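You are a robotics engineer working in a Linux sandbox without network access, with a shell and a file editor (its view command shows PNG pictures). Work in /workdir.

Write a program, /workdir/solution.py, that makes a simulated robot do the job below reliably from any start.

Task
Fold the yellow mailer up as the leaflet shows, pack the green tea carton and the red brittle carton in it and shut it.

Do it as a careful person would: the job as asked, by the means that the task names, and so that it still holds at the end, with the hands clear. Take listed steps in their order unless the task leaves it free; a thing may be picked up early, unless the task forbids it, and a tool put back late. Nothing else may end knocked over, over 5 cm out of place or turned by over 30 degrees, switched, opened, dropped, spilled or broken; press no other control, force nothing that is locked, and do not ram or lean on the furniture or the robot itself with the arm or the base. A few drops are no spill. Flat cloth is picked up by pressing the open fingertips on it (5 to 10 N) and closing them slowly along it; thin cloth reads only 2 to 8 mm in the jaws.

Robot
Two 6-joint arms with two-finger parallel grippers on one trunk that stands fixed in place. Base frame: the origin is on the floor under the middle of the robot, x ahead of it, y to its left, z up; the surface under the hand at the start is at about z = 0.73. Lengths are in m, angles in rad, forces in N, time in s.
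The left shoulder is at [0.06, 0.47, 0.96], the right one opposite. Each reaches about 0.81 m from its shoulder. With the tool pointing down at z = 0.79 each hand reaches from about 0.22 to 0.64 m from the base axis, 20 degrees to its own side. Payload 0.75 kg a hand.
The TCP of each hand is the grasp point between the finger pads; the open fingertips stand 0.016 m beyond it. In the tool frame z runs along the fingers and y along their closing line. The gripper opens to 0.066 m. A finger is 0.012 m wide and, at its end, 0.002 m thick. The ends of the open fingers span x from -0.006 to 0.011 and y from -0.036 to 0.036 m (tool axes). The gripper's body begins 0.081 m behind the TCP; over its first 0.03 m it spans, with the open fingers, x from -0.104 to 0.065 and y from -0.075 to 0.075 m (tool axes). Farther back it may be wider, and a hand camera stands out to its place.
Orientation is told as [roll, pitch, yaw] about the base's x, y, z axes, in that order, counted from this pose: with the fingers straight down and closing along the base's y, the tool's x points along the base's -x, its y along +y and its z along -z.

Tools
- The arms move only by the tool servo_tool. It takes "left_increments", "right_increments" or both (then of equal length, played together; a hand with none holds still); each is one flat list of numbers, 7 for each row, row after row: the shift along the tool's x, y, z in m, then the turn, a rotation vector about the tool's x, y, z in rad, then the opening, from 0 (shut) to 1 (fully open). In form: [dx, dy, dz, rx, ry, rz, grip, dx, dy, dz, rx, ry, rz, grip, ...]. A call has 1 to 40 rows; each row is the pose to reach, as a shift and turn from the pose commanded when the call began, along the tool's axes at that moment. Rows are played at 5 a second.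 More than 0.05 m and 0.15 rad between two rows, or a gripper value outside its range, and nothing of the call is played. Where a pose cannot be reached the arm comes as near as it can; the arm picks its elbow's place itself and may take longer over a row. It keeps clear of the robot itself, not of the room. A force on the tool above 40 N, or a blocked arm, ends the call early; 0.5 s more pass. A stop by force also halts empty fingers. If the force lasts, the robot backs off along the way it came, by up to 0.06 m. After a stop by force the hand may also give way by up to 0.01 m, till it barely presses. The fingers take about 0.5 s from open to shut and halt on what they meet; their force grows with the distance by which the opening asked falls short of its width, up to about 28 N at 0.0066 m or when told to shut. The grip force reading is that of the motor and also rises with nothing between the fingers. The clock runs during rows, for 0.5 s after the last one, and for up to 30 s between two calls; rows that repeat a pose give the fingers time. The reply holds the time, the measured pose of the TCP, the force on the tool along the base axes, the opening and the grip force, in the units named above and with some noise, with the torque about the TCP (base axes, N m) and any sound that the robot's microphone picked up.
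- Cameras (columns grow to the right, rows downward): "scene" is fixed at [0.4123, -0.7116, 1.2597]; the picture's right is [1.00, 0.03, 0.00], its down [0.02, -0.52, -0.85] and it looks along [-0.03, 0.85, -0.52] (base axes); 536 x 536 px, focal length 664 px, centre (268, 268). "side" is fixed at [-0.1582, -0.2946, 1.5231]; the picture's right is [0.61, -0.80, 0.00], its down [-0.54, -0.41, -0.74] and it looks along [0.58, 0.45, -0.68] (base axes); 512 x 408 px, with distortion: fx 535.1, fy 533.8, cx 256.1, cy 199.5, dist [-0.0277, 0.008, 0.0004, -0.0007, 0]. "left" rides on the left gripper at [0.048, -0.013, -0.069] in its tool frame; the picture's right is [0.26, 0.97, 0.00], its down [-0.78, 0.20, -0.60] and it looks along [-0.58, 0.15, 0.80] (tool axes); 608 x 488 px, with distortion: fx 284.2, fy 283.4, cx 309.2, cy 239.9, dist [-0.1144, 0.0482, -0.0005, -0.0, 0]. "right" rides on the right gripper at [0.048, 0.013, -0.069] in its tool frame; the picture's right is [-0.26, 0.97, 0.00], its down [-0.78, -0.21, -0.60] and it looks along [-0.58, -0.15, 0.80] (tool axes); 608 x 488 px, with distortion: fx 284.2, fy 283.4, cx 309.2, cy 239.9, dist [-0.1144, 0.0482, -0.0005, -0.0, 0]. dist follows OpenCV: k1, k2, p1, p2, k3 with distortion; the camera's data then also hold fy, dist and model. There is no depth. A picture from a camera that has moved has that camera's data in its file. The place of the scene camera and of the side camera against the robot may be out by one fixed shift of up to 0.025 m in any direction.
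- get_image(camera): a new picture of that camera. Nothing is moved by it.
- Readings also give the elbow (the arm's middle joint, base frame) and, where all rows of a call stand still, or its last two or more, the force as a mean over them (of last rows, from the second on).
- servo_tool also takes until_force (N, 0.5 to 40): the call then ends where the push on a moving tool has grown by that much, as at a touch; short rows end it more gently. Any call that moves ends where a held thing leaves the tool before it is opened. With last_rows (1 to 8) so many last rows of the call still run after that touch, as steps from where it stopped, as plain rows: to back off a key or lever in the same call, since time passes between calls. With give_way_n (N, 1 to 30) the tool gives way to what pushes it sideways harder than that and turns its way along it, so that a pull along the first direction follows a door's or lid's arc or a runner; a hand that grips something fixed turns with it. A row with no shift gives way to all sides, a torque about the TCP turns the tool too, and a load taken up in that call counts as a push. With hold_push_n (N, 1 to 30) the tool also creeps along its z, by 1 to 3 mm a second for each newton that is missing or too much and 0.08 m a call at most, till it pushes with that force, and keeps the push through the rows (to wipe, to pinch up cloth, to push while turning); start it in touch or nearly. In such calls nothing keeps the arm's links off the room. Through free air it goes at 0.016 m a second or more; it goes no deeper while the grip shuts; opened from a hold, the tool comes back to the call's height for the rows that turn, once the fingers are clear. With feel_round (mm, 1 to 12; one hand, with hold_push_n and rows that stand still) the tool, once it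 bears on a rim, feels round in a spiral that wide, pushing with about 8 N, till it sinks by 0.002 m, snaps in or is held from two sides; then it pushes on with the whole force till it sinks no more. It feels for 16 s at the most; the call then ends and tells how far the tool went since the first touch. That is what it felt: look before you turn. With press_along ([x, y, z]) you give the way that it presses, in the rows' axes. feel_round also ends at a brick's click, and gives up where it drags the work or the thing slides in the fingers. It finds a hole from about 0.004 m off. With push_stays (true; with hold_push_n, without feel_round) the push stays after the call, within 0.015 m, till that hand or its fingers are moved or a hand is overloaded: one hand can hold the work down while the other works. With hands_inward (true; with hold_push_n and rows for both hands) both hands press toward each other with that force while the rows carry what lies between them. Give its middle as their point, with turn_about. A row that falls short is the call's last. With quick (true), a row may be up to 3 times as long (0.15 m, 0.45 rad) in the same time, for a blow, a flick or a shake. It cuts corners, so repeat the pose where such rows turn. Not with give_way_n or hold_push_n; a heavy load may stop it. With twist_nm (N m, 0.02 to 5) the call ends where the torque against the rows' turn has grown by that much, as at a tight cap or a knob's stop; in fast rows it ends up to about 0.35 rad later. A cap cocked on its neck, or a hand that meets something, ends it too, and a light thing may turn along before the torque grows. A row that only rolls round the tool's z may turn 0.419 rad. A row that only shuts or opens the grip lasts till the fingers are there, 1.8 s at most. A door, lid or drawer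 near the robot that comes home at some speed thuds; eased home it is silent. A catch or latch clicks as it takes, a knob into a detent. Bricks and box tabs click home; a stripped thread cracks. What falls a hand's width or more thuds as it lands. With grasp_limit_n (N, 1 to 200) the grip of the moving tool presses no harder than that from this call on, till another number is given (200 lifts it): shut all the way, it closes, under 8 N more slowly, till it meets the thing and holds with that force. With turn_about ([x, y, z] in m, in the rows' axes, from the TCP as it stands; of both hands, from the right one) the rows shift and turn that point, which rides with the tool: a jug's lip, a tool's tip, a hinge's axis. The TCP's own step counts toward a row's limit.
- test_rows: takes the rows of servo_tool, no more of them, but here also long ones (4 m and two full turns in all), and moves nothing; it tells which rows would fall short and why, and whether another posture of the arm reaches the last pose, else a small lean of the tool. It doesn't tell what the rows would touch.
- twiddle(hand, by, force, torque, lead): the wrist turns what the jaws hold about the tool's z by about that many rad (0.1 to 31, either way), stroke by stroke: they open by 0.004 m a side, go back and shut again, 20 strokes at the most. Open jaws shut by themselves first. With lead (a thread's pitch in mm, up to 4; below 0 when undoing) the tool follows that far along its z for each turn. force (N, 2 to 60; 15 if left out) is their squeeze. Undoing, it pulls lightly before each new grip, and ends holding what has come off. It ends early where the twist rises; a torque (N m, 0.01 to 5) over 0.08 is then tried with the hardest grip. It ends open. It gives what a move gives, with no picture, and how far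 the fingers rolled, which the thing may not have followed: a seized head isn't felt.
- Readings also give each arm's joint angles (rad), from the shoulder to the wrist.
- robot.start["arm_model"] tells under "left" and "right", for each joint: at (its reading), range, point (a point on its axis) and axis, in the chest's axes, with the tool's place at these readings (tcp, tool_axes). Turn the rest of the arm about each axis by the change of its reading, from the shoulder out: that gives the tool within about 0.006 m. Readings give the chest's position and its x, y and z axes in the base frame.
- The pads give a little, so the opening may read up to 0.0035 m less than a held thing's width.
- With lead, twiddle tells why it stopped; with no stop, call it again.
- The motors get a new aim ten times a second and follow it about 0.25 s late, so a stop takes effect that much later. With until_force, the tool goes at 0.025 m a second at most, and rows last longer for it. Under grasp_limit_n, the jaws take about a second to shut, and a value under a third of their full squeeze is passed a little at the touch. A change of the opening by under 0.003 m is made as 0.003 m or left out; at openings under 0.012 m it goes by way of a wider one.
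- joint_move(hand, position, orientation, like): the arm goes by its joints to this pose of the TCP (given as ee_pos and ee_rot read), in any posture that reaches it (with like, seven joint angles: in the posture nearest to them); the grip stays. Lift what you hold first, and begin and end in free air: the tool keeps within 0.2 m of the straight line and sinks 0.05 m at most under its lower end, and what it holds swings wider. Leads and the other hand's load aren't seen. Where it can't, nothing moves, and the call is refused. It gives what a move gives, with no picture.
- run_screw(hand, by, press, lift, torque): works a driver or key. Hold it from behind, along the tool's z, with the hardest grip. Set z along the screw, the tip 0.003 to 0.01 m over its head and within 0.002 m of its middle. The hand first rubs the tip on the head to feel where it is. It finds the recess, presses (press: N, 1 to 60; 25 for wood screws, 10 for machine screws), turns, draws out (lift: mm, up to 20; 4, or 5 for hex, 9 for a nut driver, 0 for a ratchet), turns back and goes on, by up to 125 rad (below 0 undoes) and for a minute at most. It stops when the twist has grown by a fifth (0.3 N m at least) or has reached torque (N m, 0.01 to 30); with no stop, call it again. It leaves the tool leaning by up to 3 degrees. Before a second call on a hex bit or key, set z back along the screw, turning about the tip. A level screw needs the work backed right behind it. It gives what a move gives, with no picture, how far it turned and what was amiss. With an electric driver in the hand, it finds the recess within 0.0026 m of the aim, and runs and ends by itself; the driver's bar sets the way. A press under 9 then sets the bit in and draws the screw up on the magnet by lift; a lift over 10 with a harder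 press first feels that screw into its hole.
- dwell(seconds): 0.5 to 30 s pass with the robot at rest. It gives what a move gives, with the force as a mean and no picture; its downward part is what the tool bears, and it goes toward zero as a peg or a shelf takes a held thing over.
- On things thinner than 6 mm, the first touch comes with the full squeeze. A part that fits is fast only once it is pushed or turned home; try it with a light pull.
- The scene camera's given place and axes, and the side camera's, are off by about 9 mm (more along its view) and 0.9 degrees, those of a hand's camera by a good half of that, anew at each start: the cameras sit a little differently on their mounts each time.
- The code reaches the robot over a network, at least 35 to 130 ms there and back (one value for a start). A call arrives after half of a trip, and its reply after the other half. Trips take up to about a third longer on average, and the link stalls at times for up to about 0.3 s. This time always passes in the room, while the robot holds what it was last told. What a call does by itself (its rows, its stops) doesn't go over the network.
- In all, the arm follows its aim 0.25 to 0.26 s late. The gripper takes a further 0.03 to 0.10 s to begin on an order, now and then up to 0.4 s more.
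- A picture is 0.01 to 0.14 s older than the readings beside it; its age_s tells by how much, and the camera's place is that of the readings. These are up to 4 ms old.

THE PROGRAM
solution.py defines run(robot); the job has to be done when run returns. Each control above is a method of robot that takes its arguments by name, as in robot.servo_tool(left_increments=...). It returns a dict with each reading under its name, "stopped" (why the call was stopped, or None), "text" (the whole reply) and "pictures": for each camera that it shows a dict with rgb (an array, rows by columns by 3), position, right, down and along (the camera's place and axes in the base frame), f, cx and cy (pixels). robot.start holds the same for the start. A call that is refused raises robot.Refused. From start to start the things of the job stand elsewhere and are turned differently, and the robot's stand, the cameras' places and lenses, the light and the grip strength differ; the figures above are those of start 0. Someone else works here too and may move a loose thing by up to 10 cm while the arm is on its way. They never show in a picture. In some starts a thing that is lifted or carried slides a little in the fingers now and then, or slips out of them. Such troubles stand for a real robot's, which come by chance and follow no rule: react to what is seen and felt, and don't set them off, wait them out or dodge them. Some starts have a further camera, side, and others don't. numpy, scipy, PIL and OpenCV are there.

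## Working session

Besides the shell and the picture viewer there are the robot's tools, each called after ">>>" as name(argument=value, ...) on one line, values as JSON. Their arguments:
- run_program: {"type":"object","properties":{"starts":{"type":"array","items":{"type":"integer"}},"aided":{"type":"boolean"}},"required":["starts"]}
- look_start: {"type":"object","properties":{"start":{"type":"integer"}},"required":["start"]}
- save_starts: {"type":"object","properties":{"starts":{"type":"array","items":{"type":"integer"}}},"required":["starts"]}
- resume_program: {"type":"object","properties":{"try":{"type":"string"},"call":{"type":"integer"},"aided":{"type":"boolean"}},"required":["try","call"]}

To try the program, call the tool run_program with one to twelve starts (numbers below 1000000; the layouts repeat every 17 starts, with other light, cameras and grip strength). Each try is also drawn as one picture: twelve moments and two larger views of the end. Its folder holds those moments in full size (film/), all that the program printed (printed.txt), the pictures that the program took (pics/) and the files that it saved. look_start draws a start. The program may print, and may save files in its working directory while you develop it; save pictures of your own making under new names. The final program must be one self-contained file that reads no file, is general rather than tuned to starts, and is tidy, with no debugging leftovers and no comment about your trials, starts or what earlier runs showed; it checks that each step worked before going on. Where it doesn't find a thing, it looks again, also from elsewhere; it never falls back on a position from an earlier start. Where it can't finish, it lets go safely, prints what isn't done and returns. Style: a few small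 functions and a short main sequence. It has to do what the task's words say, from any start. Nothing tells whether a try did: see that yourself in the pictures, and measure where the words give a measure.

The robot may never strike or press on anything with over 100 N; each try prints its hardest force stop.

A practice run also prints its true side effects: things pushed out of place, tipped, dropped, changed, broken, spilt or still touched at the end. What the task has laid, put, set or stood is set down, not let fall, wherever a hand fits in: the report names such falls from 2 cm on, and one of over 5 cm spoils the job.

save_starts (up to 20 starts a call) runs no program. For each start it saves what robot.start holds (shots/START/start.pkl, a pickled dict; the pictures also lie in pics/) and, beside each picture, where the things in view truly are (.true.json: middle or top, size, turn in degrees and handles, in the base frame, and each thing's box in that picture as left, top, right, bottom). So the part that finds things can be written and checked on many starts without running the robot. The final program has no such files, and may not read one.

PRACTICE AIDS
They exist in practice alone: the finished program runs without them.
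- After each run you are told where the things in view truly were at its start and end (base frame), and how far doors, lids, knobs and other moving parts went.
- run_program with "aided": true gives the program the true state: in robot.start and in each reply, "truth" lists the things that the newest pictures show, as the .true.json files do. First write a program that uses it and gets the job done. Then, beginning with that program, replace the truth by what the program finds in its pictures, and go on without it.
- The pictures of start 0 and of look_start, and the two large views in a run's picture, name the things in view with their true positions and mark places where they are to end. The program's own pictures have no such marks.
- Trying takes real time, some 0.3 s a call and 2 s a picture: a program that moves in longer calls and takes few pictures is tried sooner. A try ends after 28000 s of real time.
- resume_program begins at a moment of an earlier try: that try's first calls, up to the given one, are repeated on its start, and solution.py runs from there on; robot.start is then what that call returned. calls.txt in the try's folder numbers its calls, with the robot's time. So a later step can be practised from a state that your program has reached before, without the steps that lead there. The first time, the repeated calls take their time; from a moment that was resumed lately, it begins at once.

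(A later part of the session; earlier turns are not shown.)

View /workdir/runs/043_start9/film.png

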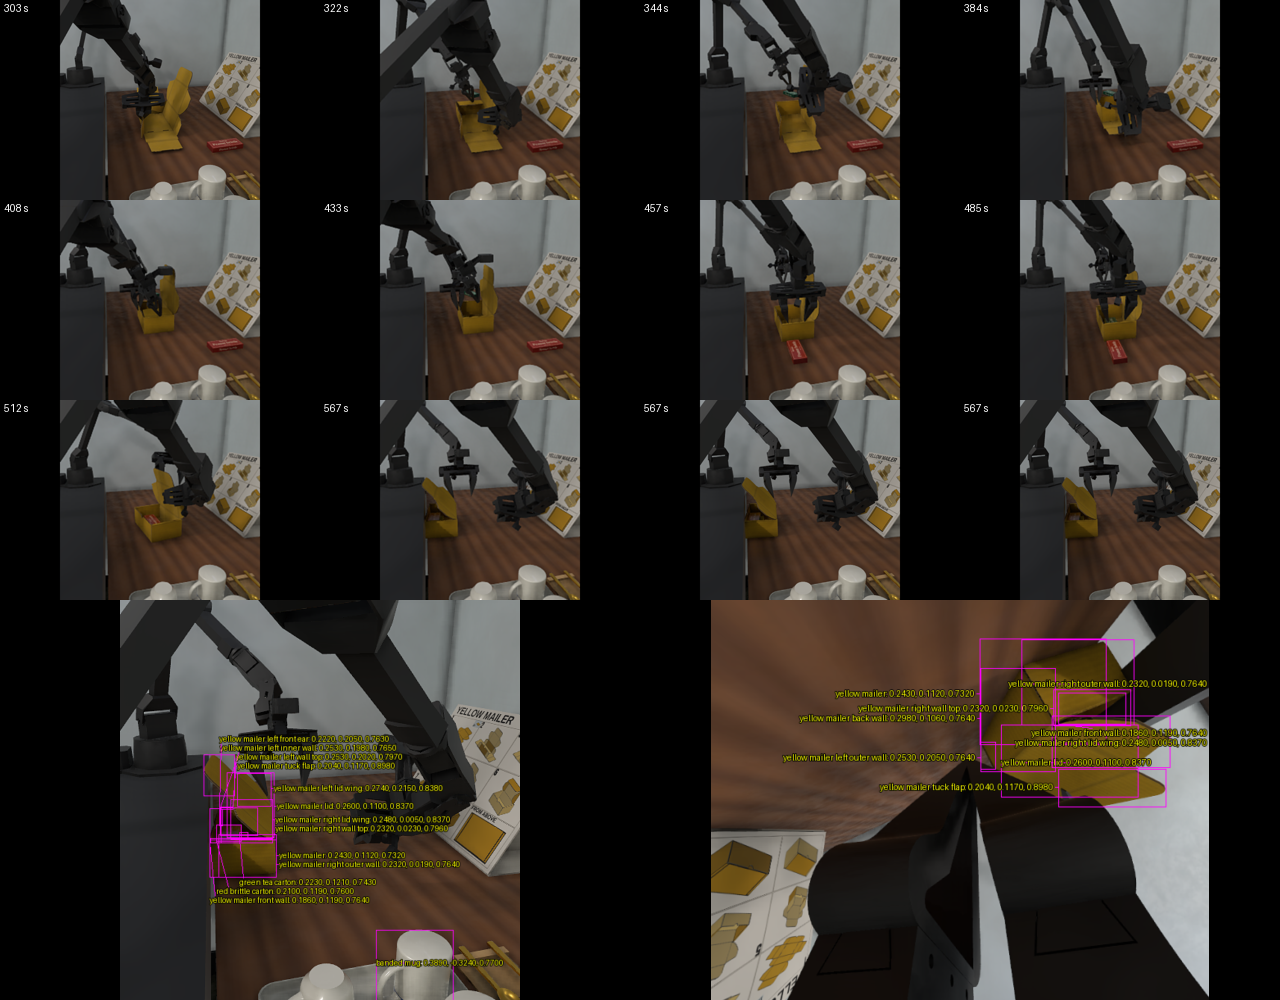

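```bash
cd /workdir && ls p runs | head -100 && wc -l p/*.py && cat p/a_geom.py p/b_arm.py
```

```text
p:
a_geom.py
b_arm.py
c_see.py
d_cell.py
dev.py
f_fold.py
g_pack.py
h_shut.py
x1.py
x10.py
x11.py
x12.py
x13.py
x14.py
x15.py
x16.py
x17.py
x18.py
x19.py
x2.py
x3.py
x4.py
x5.py
x6.py
x7.py
x8.py
x9.py

runs:
002_start7
003_start14
004_start1
004_start13
005_start9
006_start9
007_start9
008_start9
009_start9
010_start9
011_start9
012_start9
013_start9
014_start9
015_start0
016_start9
017_start9
018_start9
019_start9
020_start9
021_start9
022_start9
023_start9
024_start9
025_start9
026_start9
027_start9
028_start9
029_start0
029_start12
029_start14
029_start2
029_start5
029_start6
030_start9
031_start0
031_start16
031_start2
031_start4
031_start7
032_start0
032_start16
032_start2
032_start4
032_start7
033_start0
033_start4
033_start9
034_start9
035_start9
036_start9
037_start9
038_start9
039_start9
040_start9
041_start9
042_start9
043_start9
  125 p/a_geom.py
  140 p/b_arm.py
  283 p/c_see.py
  143 p/d_cell.py
   87 p/dev.py
  260 p/f_fold.py
  101 p/g_pack.py
   78 p/h_shut.py
   24 p/x1.py
   22 p/x10.py
   21 p/x11.py
   35 p/x12.py
   52 p/x13.py
    7 p/x14.py
   28 p/x15.py
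   17 p/x16.py
   29 p/x17.py
   26 p/x18.py
    2 p/x19.py
   17 p/x2.py
   22 p/x3.py
   31 p/x4.py
   20 p/x5.py
   36 p/x6.py
   32 p/x7.py
    7 p/x8.py
    9 p/x9.py
 1654 total
"""Folds the yellow mailer, packs the two cartons in it and shuts it.

The mailer's frame has its origin under the middle of the floor panel, x toward the lid and y to
the left. Places on the mailer are given in mm and degrees for its left half and mirrored for the right.
"""
import re
from collections import namedtuple
from contextlib import suppress
from itertools import product

import cv2
import numpy as np
from scipy.optimize import least_squares
from scipy.spatial.transform import Rotation

TABLE = 0.73
BOARD = 2.6
OPENING = 0.066
SIDES = {'left': 1, 'right': -1}
OTHER = {'left': 'right', 'right': 'left'}


class Trouble(Exception):
    """A step did not work out."""


# ---------------------------------------------------------------- geometry

def exp(vector):
    return cv2.Rodrigues(np.asarray(vector, float))[0]


def log(matrix):
    return Rotation.from_matrix(matrix).as_rotvec()


def pose(place=(0, 0, 0), turn=np.eye(3)):
    result = np.eye(4)
    result[:3, :3], result[:3, 3] = turn, place
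    return result


def inv(frame):
    return pose(-frame[:3, :3].T @ frame[:3, 3], frame[:3, :3].T)


def apply(frame, points):
    return np.asarray(points) @ frame[:3, :3].T + frame[:3, 3]


def gap(a, b):
    """Shift and turn that lead from pose b to pose a."""
    return np.r_[a[:3, 3] - b[:3, 3], log(a[:3, :3] @ b[:3, :3].T)]


def moved(frame, change):
    return pose(frame[:3, 3] + change[:3], exp(change[3:]) @ frame[:3, :3])


def unit(vectors):
    return vectors / (np.linalg.norm(vectors, axis=-1, keepdims=True) + 1e-12)


def about(axis, degrees, point=(0, 0, 0)):
    """The turn about an axis through a point (mm)."""
    turn, point = exp(np.radians(degrees) * np.asarray(axis)), np.asarray(point) / 1000
    return pose(point - turn @ point, turn)


def on_table(x, y, degrees):
    return pose([x, y, TABLE], exp([0, 0, np.radians(degrees)]))


def heading(frame):
    return np.degrees(np.arctan2(frame[1, 0], frame[0, 0]))


# ---------------------------------------------------------------- the mailer

Panel = namedtuple('Panel', 'parent hinge axis outline')


def both_halves(half):
    return half + [(x, -y) for x, y in reversed(half)]


def make_panels():
    panels = {
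        'floor': Panel(None, None, None, both_halves([(-56.5, 93.2), (56.5, 93.2)])),
        'front wall': Panel('floor', (-56.5, 0), (0, 1, 0), both_halves(
            [(-110.5, 0.1), (-112, 5.3), (-115.8, 9.1), (-121, 10.5), (-121, 90), (-56.5, 90)])),
        'back wall': Panel('floor', (56.5, 0), (0, -1, 0), both_halves([(56.5, 90), (121.5, 90)])),
        'lid': Panel('back wall', (121.5, 0), (0, -1, 0), both_halves([(121.5, 82), (231.4, 82)])),
        'tuck flap': Panel('lid', (231.4, 0), (0, -1, 0), both_halves(
            [(231.4, 77.5), (269, 77.5), (279.5, 74.7), (287.2, 67), (290, 56.5)]))}
    ear = [(60, 90), (60, 138), (63, 142), (104, 142), (117, 117), (119, 90)]
    inner = [(-53.8, 165), (-51, 228.4), (-40, 228.4), (-38.5, 231), (-21, 231), (-19.5, 228.4)]
    inner += [(-x, y) for x, y in reversed(inner)]
    for side, sign in SIDES.items():
        for name, parent, outline in (
                ('front ear', 'front wall', [(-x, y) for x, y in reversed(ear)]),
                ('back ear', 'back wall', ear),
                ('outer wall', 'floor', [(-57.5, 93.2), (-57.5, 158.3), (57.5, 158.3), (57.5, 93.2)]),
                ('wall top', side + ' outer wall', [(-53.8, 158.3), (-53.8, 165), (53.8, 165), (53.8, 158.3)]),
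                ('inner wall', side + ' wall top', inner),
                ('lid wing', 'lid', [(124.6, 82), (127.5, 95), (134.6, 108), (147.8, 122), (170, 138),
                                     (205, 138), (224, 82)])):
            outline = [(x, sign * y) for x, y in outline][::sign]
            panels[f'{side} {name}'] = Panel(parent, (0, outline[0][1]), (sign, 0, 0), outline)
    return panels


PANELS = make_panels()
CREASES = list(PANELS)[1:]


def panel_frames(place, angles):
    """For each panel, the frame that takes points of the flat blank to where they are now."""
    frames = {'floor': place}
    for name in CREASES:
        parent, hinge, axis, _ = PANELS[name]
        frames[name] = frames[parent] @ about(axis, angles.get(name, 0), (*hinge, BOARD / 2))
    return frames


# ---------------------------------------------------------------- the arms

JOINTS = [0, 1, 3, 4, 5, 6]
STIFFNESS = np.array([100, 265, 227, 40, 80, 20.])
PLAY = np.array([.006, .011, .007, .003, .002, .004])
SAG = np.array([0, -.007, .002, 0, 0, 0])
POINTING_DOWN = np.diag([-1., 1., -1.])

Key = namedtuple('Key', 'pose grip push step')


def camera_pose(picture):
    axes = np.array([picture['right'], picture['down'], picture['along']]).T
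    return pose(picture['position'], Rotation.from_matrix(axes).as_matrix())


class Arm:
    """One arm's kinematics, its calibration and what it was last told."""

    def __init__(self, start, side):
        model, chest = start['arm_model'][side], np.array(start['chest position'])
        self.side = side
        self.home = np.array(model['at'])[JOINTS]
        self.limits = np.array(model['range'])[JOINTS].T + [[0.02], [-0.02]]
        self.points = np.array(model['point'])[JOINTS] + chest
        self.axes = unit(np.array(model['axis'])[JOINTS])
        self.tool = pose(model['tcp'] + chest, Rotation.from_matrix(np.array(model['tool_axes']).T).as_matrix())
        self.offsets = np.zeros(6)
        self.grip = min(1., start[side + '_width'] / OPENING)
        self.read(start)
        self.restart()
        self.mount = inv(self.reading) @ camera_pose(start['pictures'][side])

    def read(self, reply):
        turn = Rotation.from_euler('xyz', reply[self.side + '_ee_rot']).as_matrix() @ POINTING_DOWN
        self.reading = pose(reply[self.side + '_ee_pos'], turn)
        self.joints = self.solve(self.reading, np.array(reply[self.side + '_joint angles'])[JOINTS], 0.1)[0]
        self.width = reply[self.side + '_width']

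    def restart(self):
        """Takes the measured pose as the commanded one."""
        self.command, self.goal = self.reading, self.joints + self.offsets
        self.lead, self.push = np.zeros(6), np.zeros(3)

    def chain(self, joints):
        """The tool's pose and the Jacobian."""
        frame, points, axes = np.eye(4), [], []
        for point, axis, angle in zip(self.points, self.axes, joints - self.home):
            points.append(apply(frame, point))
            axes.append(frame[:3, :3] @ axis)
            turn = exp(axis * angle)
            frame = frame @ pose(point - turn @ point, turn)
        frame = frame @ self.tool
        return frame, np.r_[np.cross(axes, frame[:3, 3] - points).T, np.transpose(axes)]

    def forward(self, joints):
        return self.chain(joints)[0]

    def solve(self, target, joints, slack=0.):
        """The joints for a pose, near the given ones, and whether they reach it."""
        for _ in range(50):
            frame, jacobian = self.chain(joints)
            miss = gap(target, frame)
            if np.abs(miss).max() < 1e-5:
                return joints, True
            change = np.linalg.solve(jacobian.T @ jacobian + 1e-5 * np.eye(6), jacobian.T @ miss)
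            joints = joints + change * min(1, 0.3 / np.abs(change).max())
            joints = np.clip(joints, self.limits[0] - slack, self.limits[1] + slack)
        return joints, False

    def posture(self, target):
        """Joints for a pose with the wrist bent down, whatever the present ones are."""
        for swing, roll in product((0, SIDES[self.side] * 1.2), (0, 2, -2)):
            joints, reached = self.solve(target, np.array([0.9, 0.5, 1.2, swing, 1.2, roll]))
            if reached and abs(joints[3]) < 2.2 and joints[4] > -0.3:
                return joints
        raise Trouble(f'the {self.side} hand cannot reach {target[:3, 3].round(3)}')

    def where(self):
        return self.forward(self.joints + self.offsets)

    def route(self, keys):
        """Rows (joints, grip, push) through the keys: straight, or by the joints for a key with no step."""
        rows, joints, grip, push = [], self.goal, self.grip, self.push
        for key in keys:
            begin = self.forward(joints)
            if key.step is None:
                way = [joints, self.posture(key.pose)]
            else:
                way, change = [joints], gap(key.pose, begin)
                sizes = np.linalg.norm([change[:3] / key.step, change[3:] / 0.12, (key.push - push) / 8], axis=1)
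                count = max(1, int(np.ceil(sizes.max())))
                for part in np.outer(np.arange(1, count + 1) / count, change):
                    reached, found = self.solve(moved(begin, part), way[-1])
                    if not found:
                        raise Trouble(f'the {self.side} hand cannot reach {key.pose[:3, 3].round(3)}')
                    way.append(reached)
            way = [row for a, b in zip(way, way[1:]) for row in self.between(a, b)]
            for part, row in zip(np.arange(1, len(way) + 1) / len(way), way):
                rows.append((row, grip + part * (key.grip - grip), push + part * (key.push - push)))
            joints, grip, push = rows[-1]
        return rows

    def between(self, a, b):
        """Evenly spaced joints from a to b, close enough for the rows' limits."""
        for count in range(max(1, int(np.abs(b - a).max() / 0.2)), 200):
            way = np.linspace(a, b, count + 1)
            poses = [self.forward(joints) for joints in way]
            steps = np.array([gap(p, q) for p, q in zip(poses, poses[1:])])
            if np.linalg.norm(steps[:, :3], axis=1).max() < 0.038 and np.linalg.norm(steps[:, 3:], axis=1).max() < 0.125:
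                break
        return list(way[1:])

    def rejoin(self, rows):
        return [(joints, *rows[0][1:]) for joints in self.between(self.goal, rows[0][0])] + rows[1:]

    def increments(self, rows):
        """The rows as servo_tool takes them, led on for the joints' friction, their sag and the push."""
        numbers, origin = [], inv(self.command)
        for joints, self.grip, self.push in rows:
            self.lead = np.clip(self.lead + 3 * (joints - self.goal), -PLAY, PLAY)
            self.goal = joints
            strain = self.chain(joints)[1][:3].T @ self.push / STIFFNESS
            self.command = self.forward(joints - self.offsets + self.lead + SAG + strain)
            step = origin @ self.command
            numbers += [*step[:3, 3], *log(step[:3, :3]), np.clip(self.grip, 0, 1)]
        return [float(number) for number in numbers]


def key(side, frame, tip, toward, lean, spin=0, grip=0., finger=0, push=(0, 0, 0), step=12):
    """A pose of the hand with a fingertip at a place (mm) in a frame; mirrored for the right side.

    The fingers point down, leaning toward an azimuth. With spin 0 or 180 the jaws lie in the plane of
    the lean, and finger is 1 for the lower tip, -1 for the upper one and 0 for the middle between them.
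    """
    mirror = np.diag([1, SIDES[side], 1])
    turn = (about((0, 0, 1), toward - 90) @ about((1, 0, 0), lean))[:3, :3] @ POINTING_DOWN @ exp([0, 0, np.radians(spin)])
    point = np.array([0.003, -finger * np.cos(np.radians(spin)) * (grip * OPENING / 2 + 0.0005), 0.016])
    local = pose(mirror @ (np.array(tip) / 1000 - turn @ point), mirror @ turn @ mirror)
    return Key(frame @ local, grip, frame[:3, :3] @ mirror @ push, step and step / 1000)
```

```bash
cd /workdir && cat p/h_shut.py p/x18.py p/x19.py p/dev.py
```

```text
# ---------------------------------------------------------------- shutting

UPRIGHT = {'back wall': 88}
LID_BACK = swung('lid', (186, 0, 0), UPRIGHT)


def across_lid(cell, side, x, y, grip, step=12):
    """A key that comes from the side, with the jaws across the upright lid and the front fingertip at (x, y)."""
    return key(side, cell.place, (x + grip * 33, y, LID_BACK[2]), -90, 66, -90, grip, step=step)


def take_lid(cell, side):
    """Keys that pinch the lid past its flat wing."""
    def at(y, grip, step=12):
        return across_lid(cell, side, LID_BACK[0] - 1 - grip * 33, y, grip, step)
    return [at(175, 0.9, None), at(64, 0.9, 20)] + [at(64, grip) for grip in (0.5, 0.2, 0, 0, 0)]


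def leave_lid(cell, side):
    return take_lid(cell, side)[:0:-1] + [take_lid(cell, side)[0]._replace(step=0.025)]


def behind_wing(cell, side, turn, gap=1., step=10):
    x, y, _ = swung('left lid wing', (186, 124, -gap), {**UPRIGHT, 'left lid wing': turn})
    return across_lid(cell, side, x, y, min(1, (LID_BACK[0] - x + np.interp(turn, (90, 150), (20, 0))) / 66) if turn > 90 else 1, step)


def fold_wing(cell, side):
    """Pushes a wing round and keeps it squeezed against the lid."""
    way = [across_lid(cell, side, LID_BACK[0] + 22, 165, 1, None), behind_wing(cell, side, 0, 20, 15)]
    way += [behind_wing(cell, side, turn, np.interp(turn, (0, 30), (10, 1))) for turn in np.linspace(0, 168, 15)]
    cell.move(**{side: way + way[-1:] * 5}); say(cell, 'wing', side)


def leave_wing(cell, side):
    way = [behind_wing(cell, side, turn, 2, 15) for turn in np.linspace(160, 80, 7)]
    return way + [across_lid(cell, side, 10, 150, 1, 25)]


def over_lid(cell, tip, finger, tilt, width, **more):
    """A key for the left hand from above, jaws along x, with the front (1) or back (-1) fingertip at a place."""
    frame = cell.place @ pose(tip / 1000) @ about((0, -1, 0), tilt)
    return key('left', frame, (finger * width / 2, 0, 0), -90, 33, -90, width / 66, **{'step': 10, **more})


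def fold_tuck(cell):
    def at(turn, gap=1., rise=0., **more):
        tip = swung('tuck flap', (272, 15, -gap), {**UPRIGHT, 'tuck flap': turn})
        return over_lid(cell, tip + UP * rise, 1, -10, 66, **more)
    way = [at(0, 16, 45, step=None), at(0, 16, step=15)] + [at(turn) for turn in np.linspace(0, 104, 11)]
    cell.move(left=way); say(cell, 'tuck', 'left')
    cell.move(left=[at(turn, 3, step=20) for turn in (80, 60, 40)] + [at(40, 3, 50, step=25)])


def behind_box(cell, x=0., y=0., **more):
    return key('right', cell.place, (61 + x, 32 + y, 52 + y / 3), -112, 52, -108, **more)


def lower_lid(cell, deepest=116):
    """Steers the tuck flap in behind the front wall with one fingertip and presses the lid home with the other."""
    def on_tuck(lid, tuck, tilt, width, gap=1., **more):
        return over_lid(cell, swung('tuck flap', (272, -8, -gap), {**UPRIGHT, 'lid': lid, 'tuck flap': tuck}), 1, tilt, width, **more)

    def on_lid(lid, tilt, width, **more):
        return over_lid(cell, swung('lid', (193, -8, 0), {**UPRIGHT, 'lid': lid}), -1, tilt, width, **more)
    lid, tuck = cell.angles['lid'] + cell.angles['back wall'] - 88, cell.angles['tuck flap']
    cell.move(left=[on_tuck(lid, tuck, -5, 66, 45, step=None), on_tuck(lid, tuck, -5, 66, 8, step=15)],
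              right=[behind_box(cell, 25, 130, step=None), behind_box(cell, 14, 10, step=25), behind_box(cell, step=6)]); say(cell, 'backed', 'right')
    steps = np.linspace(0, 1, 13)
    way = [on_tuck(lid + part * (54 - lid), tuck + np.interp(part, (0, 0.5, 1), (0, 0.65, 1)) * (deepest - tuck), -5 + 30 * part, 66 - 14 * part) for part in steps]
    cell.move(left=way); say(cell, 'half', 'left')
    cell.move(left=[on_tuck(60, deepest, 30, 48, step=6), on_tuck(67, deepest - 3, 33, 44, step=6)]); say(cell, 'in', 'left')
    cell.move(left=[on_lid(68, 24, 50), on_lid(74, 14, 62), on_lid(84, 6, 66), on_lid(92, 0, 66)]); say(cell, 'down', 'left')
    cell.move(left=[on_lid(92, 0, 66, push=-UP * 6)] * 25); say(cell, 'pressed', 'left')
    cell.move(left=[on_lid(92, 0, 66), on_lid(84, 0, 66, step=4), on_lid(50, 0, 66), on_lid(20, 0, 66, step=25)]); say(cell, 'off', 'left')
    cell.move(right=[behind_box(cell, 14, 10, step=8), behind_box(cell, 25, 130, step=25)]); say(cell, 'clear')
def true(cell, n): return cell.robot.known['yellow mailer ' + n]['now']
def s_pack(cell):
    cell.move(right=[key('right', cell.place, (0, 260, 170), -90, 30, 180, step=None)])
    carry(cell, CARTONS[0], *pick_up(cell, CARTONS[0], [on_table(.335, -.115, 90)])); H()
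    slide_box(cell, 'left', on_table(.355, .06, 0)); cell.move(left=leave_front_wall(cell, 'left') + [beside(cell, 'left')]); survey(cell, 'left'); keep(cell, 'box'); H()
    pack(cell, CARTONS[1], .0026); cell.move(left=[beside(cell, 'left')]); survey(cell, 'left'); H(); pack(cell, CARTONS[0], .0216); H()
    survey(cell, 'right'); keep(cell, 'packed'); H()
def s_wings(cell):
    cell.move(right=take_lid(cell, 'right'), left=[key('left', cell.place, (50, 160, 260), -90, 35, -90, 1, step=None)]); say(cell, 'lid held', 'right'); H()
    fold_tuck(cell); cell.move(left=[key('left', cell.place, (60, 190, 240), -90, 45, -90, 1, step=None)]); H()
    fold_wing(cell, 'left'); H()
    cell.move(right=leave_lid(cell, 'right')); H()
    fold_wing(cell, 'right'); H()
    cell.move(left=leave_wing(cell, 'left'), right=leave_wing(cell, 'right')); say(cell, 'wings free'); H()
    cell.move(left=[key('left', cell.place, (-20, 170, 240), -90, 35, -90, 1, step=None)])
    expect(cell, LLW=95, RLW=95, TF=50, lid=3); survey(cell, 'left'); keep(cell, 'wings')
def s_shut(cell, angle=116):
    use_truth(cell, False); lower_lid(cell, angle); H(); cell.robot.dwell(seconds=5); peek(cell, 'scene', 'side', 'left', 'right')
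def go(cell):
    s_roll(cell, 'left')
    if not cell.clicks: return
    s_ears(cell, 'right'); s_raise(cell, 'right'); s_roll(cell, 'right')
    if cell.clicks < 3: return
    s_pack(cell); s_wings(cell); s_shut(cell)
def run(robot):
    quiet(); go(back(robot, '/workdir/runs/038_start9/left_raised.state'))
def run(robot):
    quiet(); cell = back(robot, '/workdir/runs/042_start9/packed.state'); s_wings(cell); s_shut(cell)
# ---- development helpers
import pickle, time, os
np.set_printoptions(precision=1, suppress=True, linewidth=200)
class Spy:
    "counts calls and logs pictures"
    def __init__(s, robot, n=0): s.r = robot; s.start = robot.start; s.Refused = robot.Refused; s.n = n; s.known = {}; s.pics = []; s.note(robot.start); s.t0 = time.time()
    def note(s, r):
        s.fresh = [t['name'] for t in r.get('truth', [])]
        for t in r.get('truth', []): s.known[t['name']] = t
    def __getattr__(s, k):
        def f(**kw):
            r = getattr(s.r, k)(**kw); s.n += 1; s.note(r)
            if k == 'get_image': s.pics = (s.pics + [(kw['camera'], r['pictures'][kw['camera']])])[-4:]
            extra = [l for l in r['text'].split('\n') if l and not l.startswith(('t:', 'left_', 'right_', 'chest', 'left joints', 'right joints'))]
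            if extra and k != 'get_image': print('TEXT', s.n, extra)
            return r
        return f
def I(v): return ','.join(str(round(x)) for x in v)
def short(n): return ''.join(w[0] for w in n.split()).upper() if ' ' in n else n
def use_truth(cell, place=True):
    K = cell.robot.known; m = K['yellow mailer']
    if place: cell.place = on_table(*m['centre'][:2], m['yaw'] + 90)
    for n in CREASES:
        if 'yellow mailer ' + n in K: cell.angles[n] = K['yellow mailer ' + n]['now']
SAID = {}
def say(cell, label='', side=None):
    K = cell.robot.known; m = K.get('yellow mailer'); s = ''
    if side:
        a = cell.arms[side]; t = [.003, 0, .016]; p = apply(inv(cell.place) @ a.where(), t)*1000
        s = f"err {I(p - apply(inv(cell.place) @ a.forward(a.goal), t)*1000)} w{a.width*1000:.0f} F {I(cell.reply[side+'_contact_force'])}"
    ang = ' '.join(f"{short(n)}{'' if 'yellow mailer '+n in cell.robot.fresh else '?'} {K['yellow mailer '+n]['now']:.{int(abs(K['yellow mailer '+n]['now']) < 10)}f}" for n in CREASES if 'yellow mailer '+n in K and abs(K['yellow mailer '+n]['now'] - SAID.get(n, 0)) > 1.9 and not SAID.update({n: K['yellow mailer '+n]['now']}))
    print(cell.robot.n, f"t{cell.reply['t']:.0f}", label, s, m and f"| {I(np.array(m['centre'][:2])*1000)} {m['yaw']+90:.0f}{' tilt %.0f' % m['tilt'] if m['tilt'] > .5 else ''} |", ang, flush=True)
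def keep(cell, name):
    if 'dump' in dir(type(cell.robot.r)): return
    d = {k: v for k, v in cell.__dict__.items() if k not in ('robot', 'arms')}
    pickle.dump((d, {h: a.__dict__ for h, a in cell.arms.items()}, cell.robot.n, cell.robot.known), open(name + '.state', 'wb')); print('STATE', name, 'at call', cell.robot.n)
def back(robot, path):
    d, arms, n, known = pickle.load(open(path, 'rb')); cell = Cell.__new__(Cell); cell.__dict__.update(d); cell.arms = {}
    for h in arms: cell.arms[h] = Arm.__new__(Arm); cell.arms[h].__dict__.update(arms[h])
    cell.robot = Spy(robot, n); cell.robot.known = {**known, **cell.robot.known}
    return cell


def from_old(robot, path, n):
    d = pickle.load(open(path, 'rb')); st = pickle.load(open(f'/workdir/shots/{n}/start.pkl', 'rb'))
    class R: start = st
    cell = Cell(R); cell.robot = Spy(robot, d['n']); cell.reply = d['last']; cell.robot.note(d['last'])
    for h, a in cell.arms.items():
        a.read(d['last']); a.offsets = d['off'][h]; a.mount = d['mount'][h]; a.command = d['cmd'][h]; a.goal = a.solve(a.command, a.joints)[0] + a.offsets; a.grip = d['grip'][h]
    cell.place = d['M']; return cell
def peek(cell, *cams, label='peek'):
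    for c in cams: cell.robot.get_image(camera=c)
    say(cell, label)
def logged(cell, views, loose, found):
    K = cell.robot.known; m = K.get('yellow mailer'); T = {n: K['yellow mailer '+n]['now'] for n in CREASES if 'yellow mailer '+n in K}
    pics = [(c, {**p, 'rgb': cv2.imencode('.png', p['rgb'])[1]}) for c, p in cell.robot.pics[-len(views):]]
    pickle.dump(dict(pics=pics, frames=[v.frame for v in views], doubts=[v.doubt[[0, 3]] for v in views], place=cell.place, angles=cell.angles, loose=loose, truth=T, m=m, found=tuple(found[:5])), open('/tmp/survey.pkl' if 'dump' in dir(type(cell.robot.r)) else f'survey{cell.robot.n:03d}.pkl', 'wb'))
    ang = ' '.join(f"{short(n)} {a:.0f}" + (f"({T[n]:.0f})" if n in T and abs(T[n]-a) > 2.5 else '') for n, a in found.angles.items() if abs(T.get(n, a) - a) > 3.5 or abs(a - cell.angles[n]) > 3.5)
    p = np.r_[found.place[:2, 3]*1000, heading(found.place)]
    print(cell.robot.n, f'  SEE {found.score:.0f} {found.share:.2f}', I(p), 'moved', I(p - np.r_[cell.place[:2, 3]*1000, heading(cell.place)]), m and f"vs {I(p - np.r_[np.array(m['centre'][:2])*1000, m['yaw']+90])}", ang, flush=True)
def quiet():
    import sys
    if 'sim' not in sys.modules: sys.stdout = open('log.txt', 'w', buffering=1)
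def margin(cell, side, keys):
    "smallest joint margin along the keys, or None"
    arm = cell.arms[side]
    try: rows = arm.route([keys[0]._replace(step=None)] + keys[1:]); n = len(arm.route([keys[0]._replace(step=None)]))
    except Trouble: return None
    J = np.array([r[0] for r in rows[n-1:]]); m = np.minimum(J - arm.limits[0], arm.limits[1] - J).min(0)
    return f'{m.min():.2f}j{m.argmin()}'
def sayc(cell, carton, place):
    t = cell.robot.known.get(carton.name)
    print('    ', carton.name[:3], I(place[:3, 3]*1000), round(heading(place)), t and f"true {I(np.array(t['centre'])*1000)} {t['yaw']:.0f} tilt {t['tilt']:.0f}")
def contacts():
    import mujoco
    m, d = r.m, r.d; f = np.zeros(6); out = {}
    for i, (a, b) in enumerate(d.contact.geom):
        mujoco.mj_contactForce(m, d, i, f); k = m.geom(a).name + '/' + m.geom(b).name
        o = out.setdefault(k, [0, 0]); o[0] += f[0]; o[1] = o[1] + f[0]*apply(inv(cell.place), d.contact.pos[i])*1000
    print('   C', '; '.join(f"{'/'.join(short(n) if n in PANELS else n[:12] for n in k.split('/'))} {v[0]:.1f} @{I(v[1]/v[0])}" for k, v in out.items() if v[0] > .3 and not k.endswith('carton')))
def ghost(cell, side, k):
    "worst force that joint friction can feign at a pose, and joints"
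    arm = cell.arms[side]
    try: q = arm.posture(k.pose)
    except Trouble: return 'X'
    A = np.linalg.inv(arm.chain(q)[1].T)[:3] * STIFFNESS * PLAY
    return f"{max(np.linalg.norm(A @ s) for s in product((1, -1), repeat=6)):.0f}N[{I(q*57.3)}]"
```

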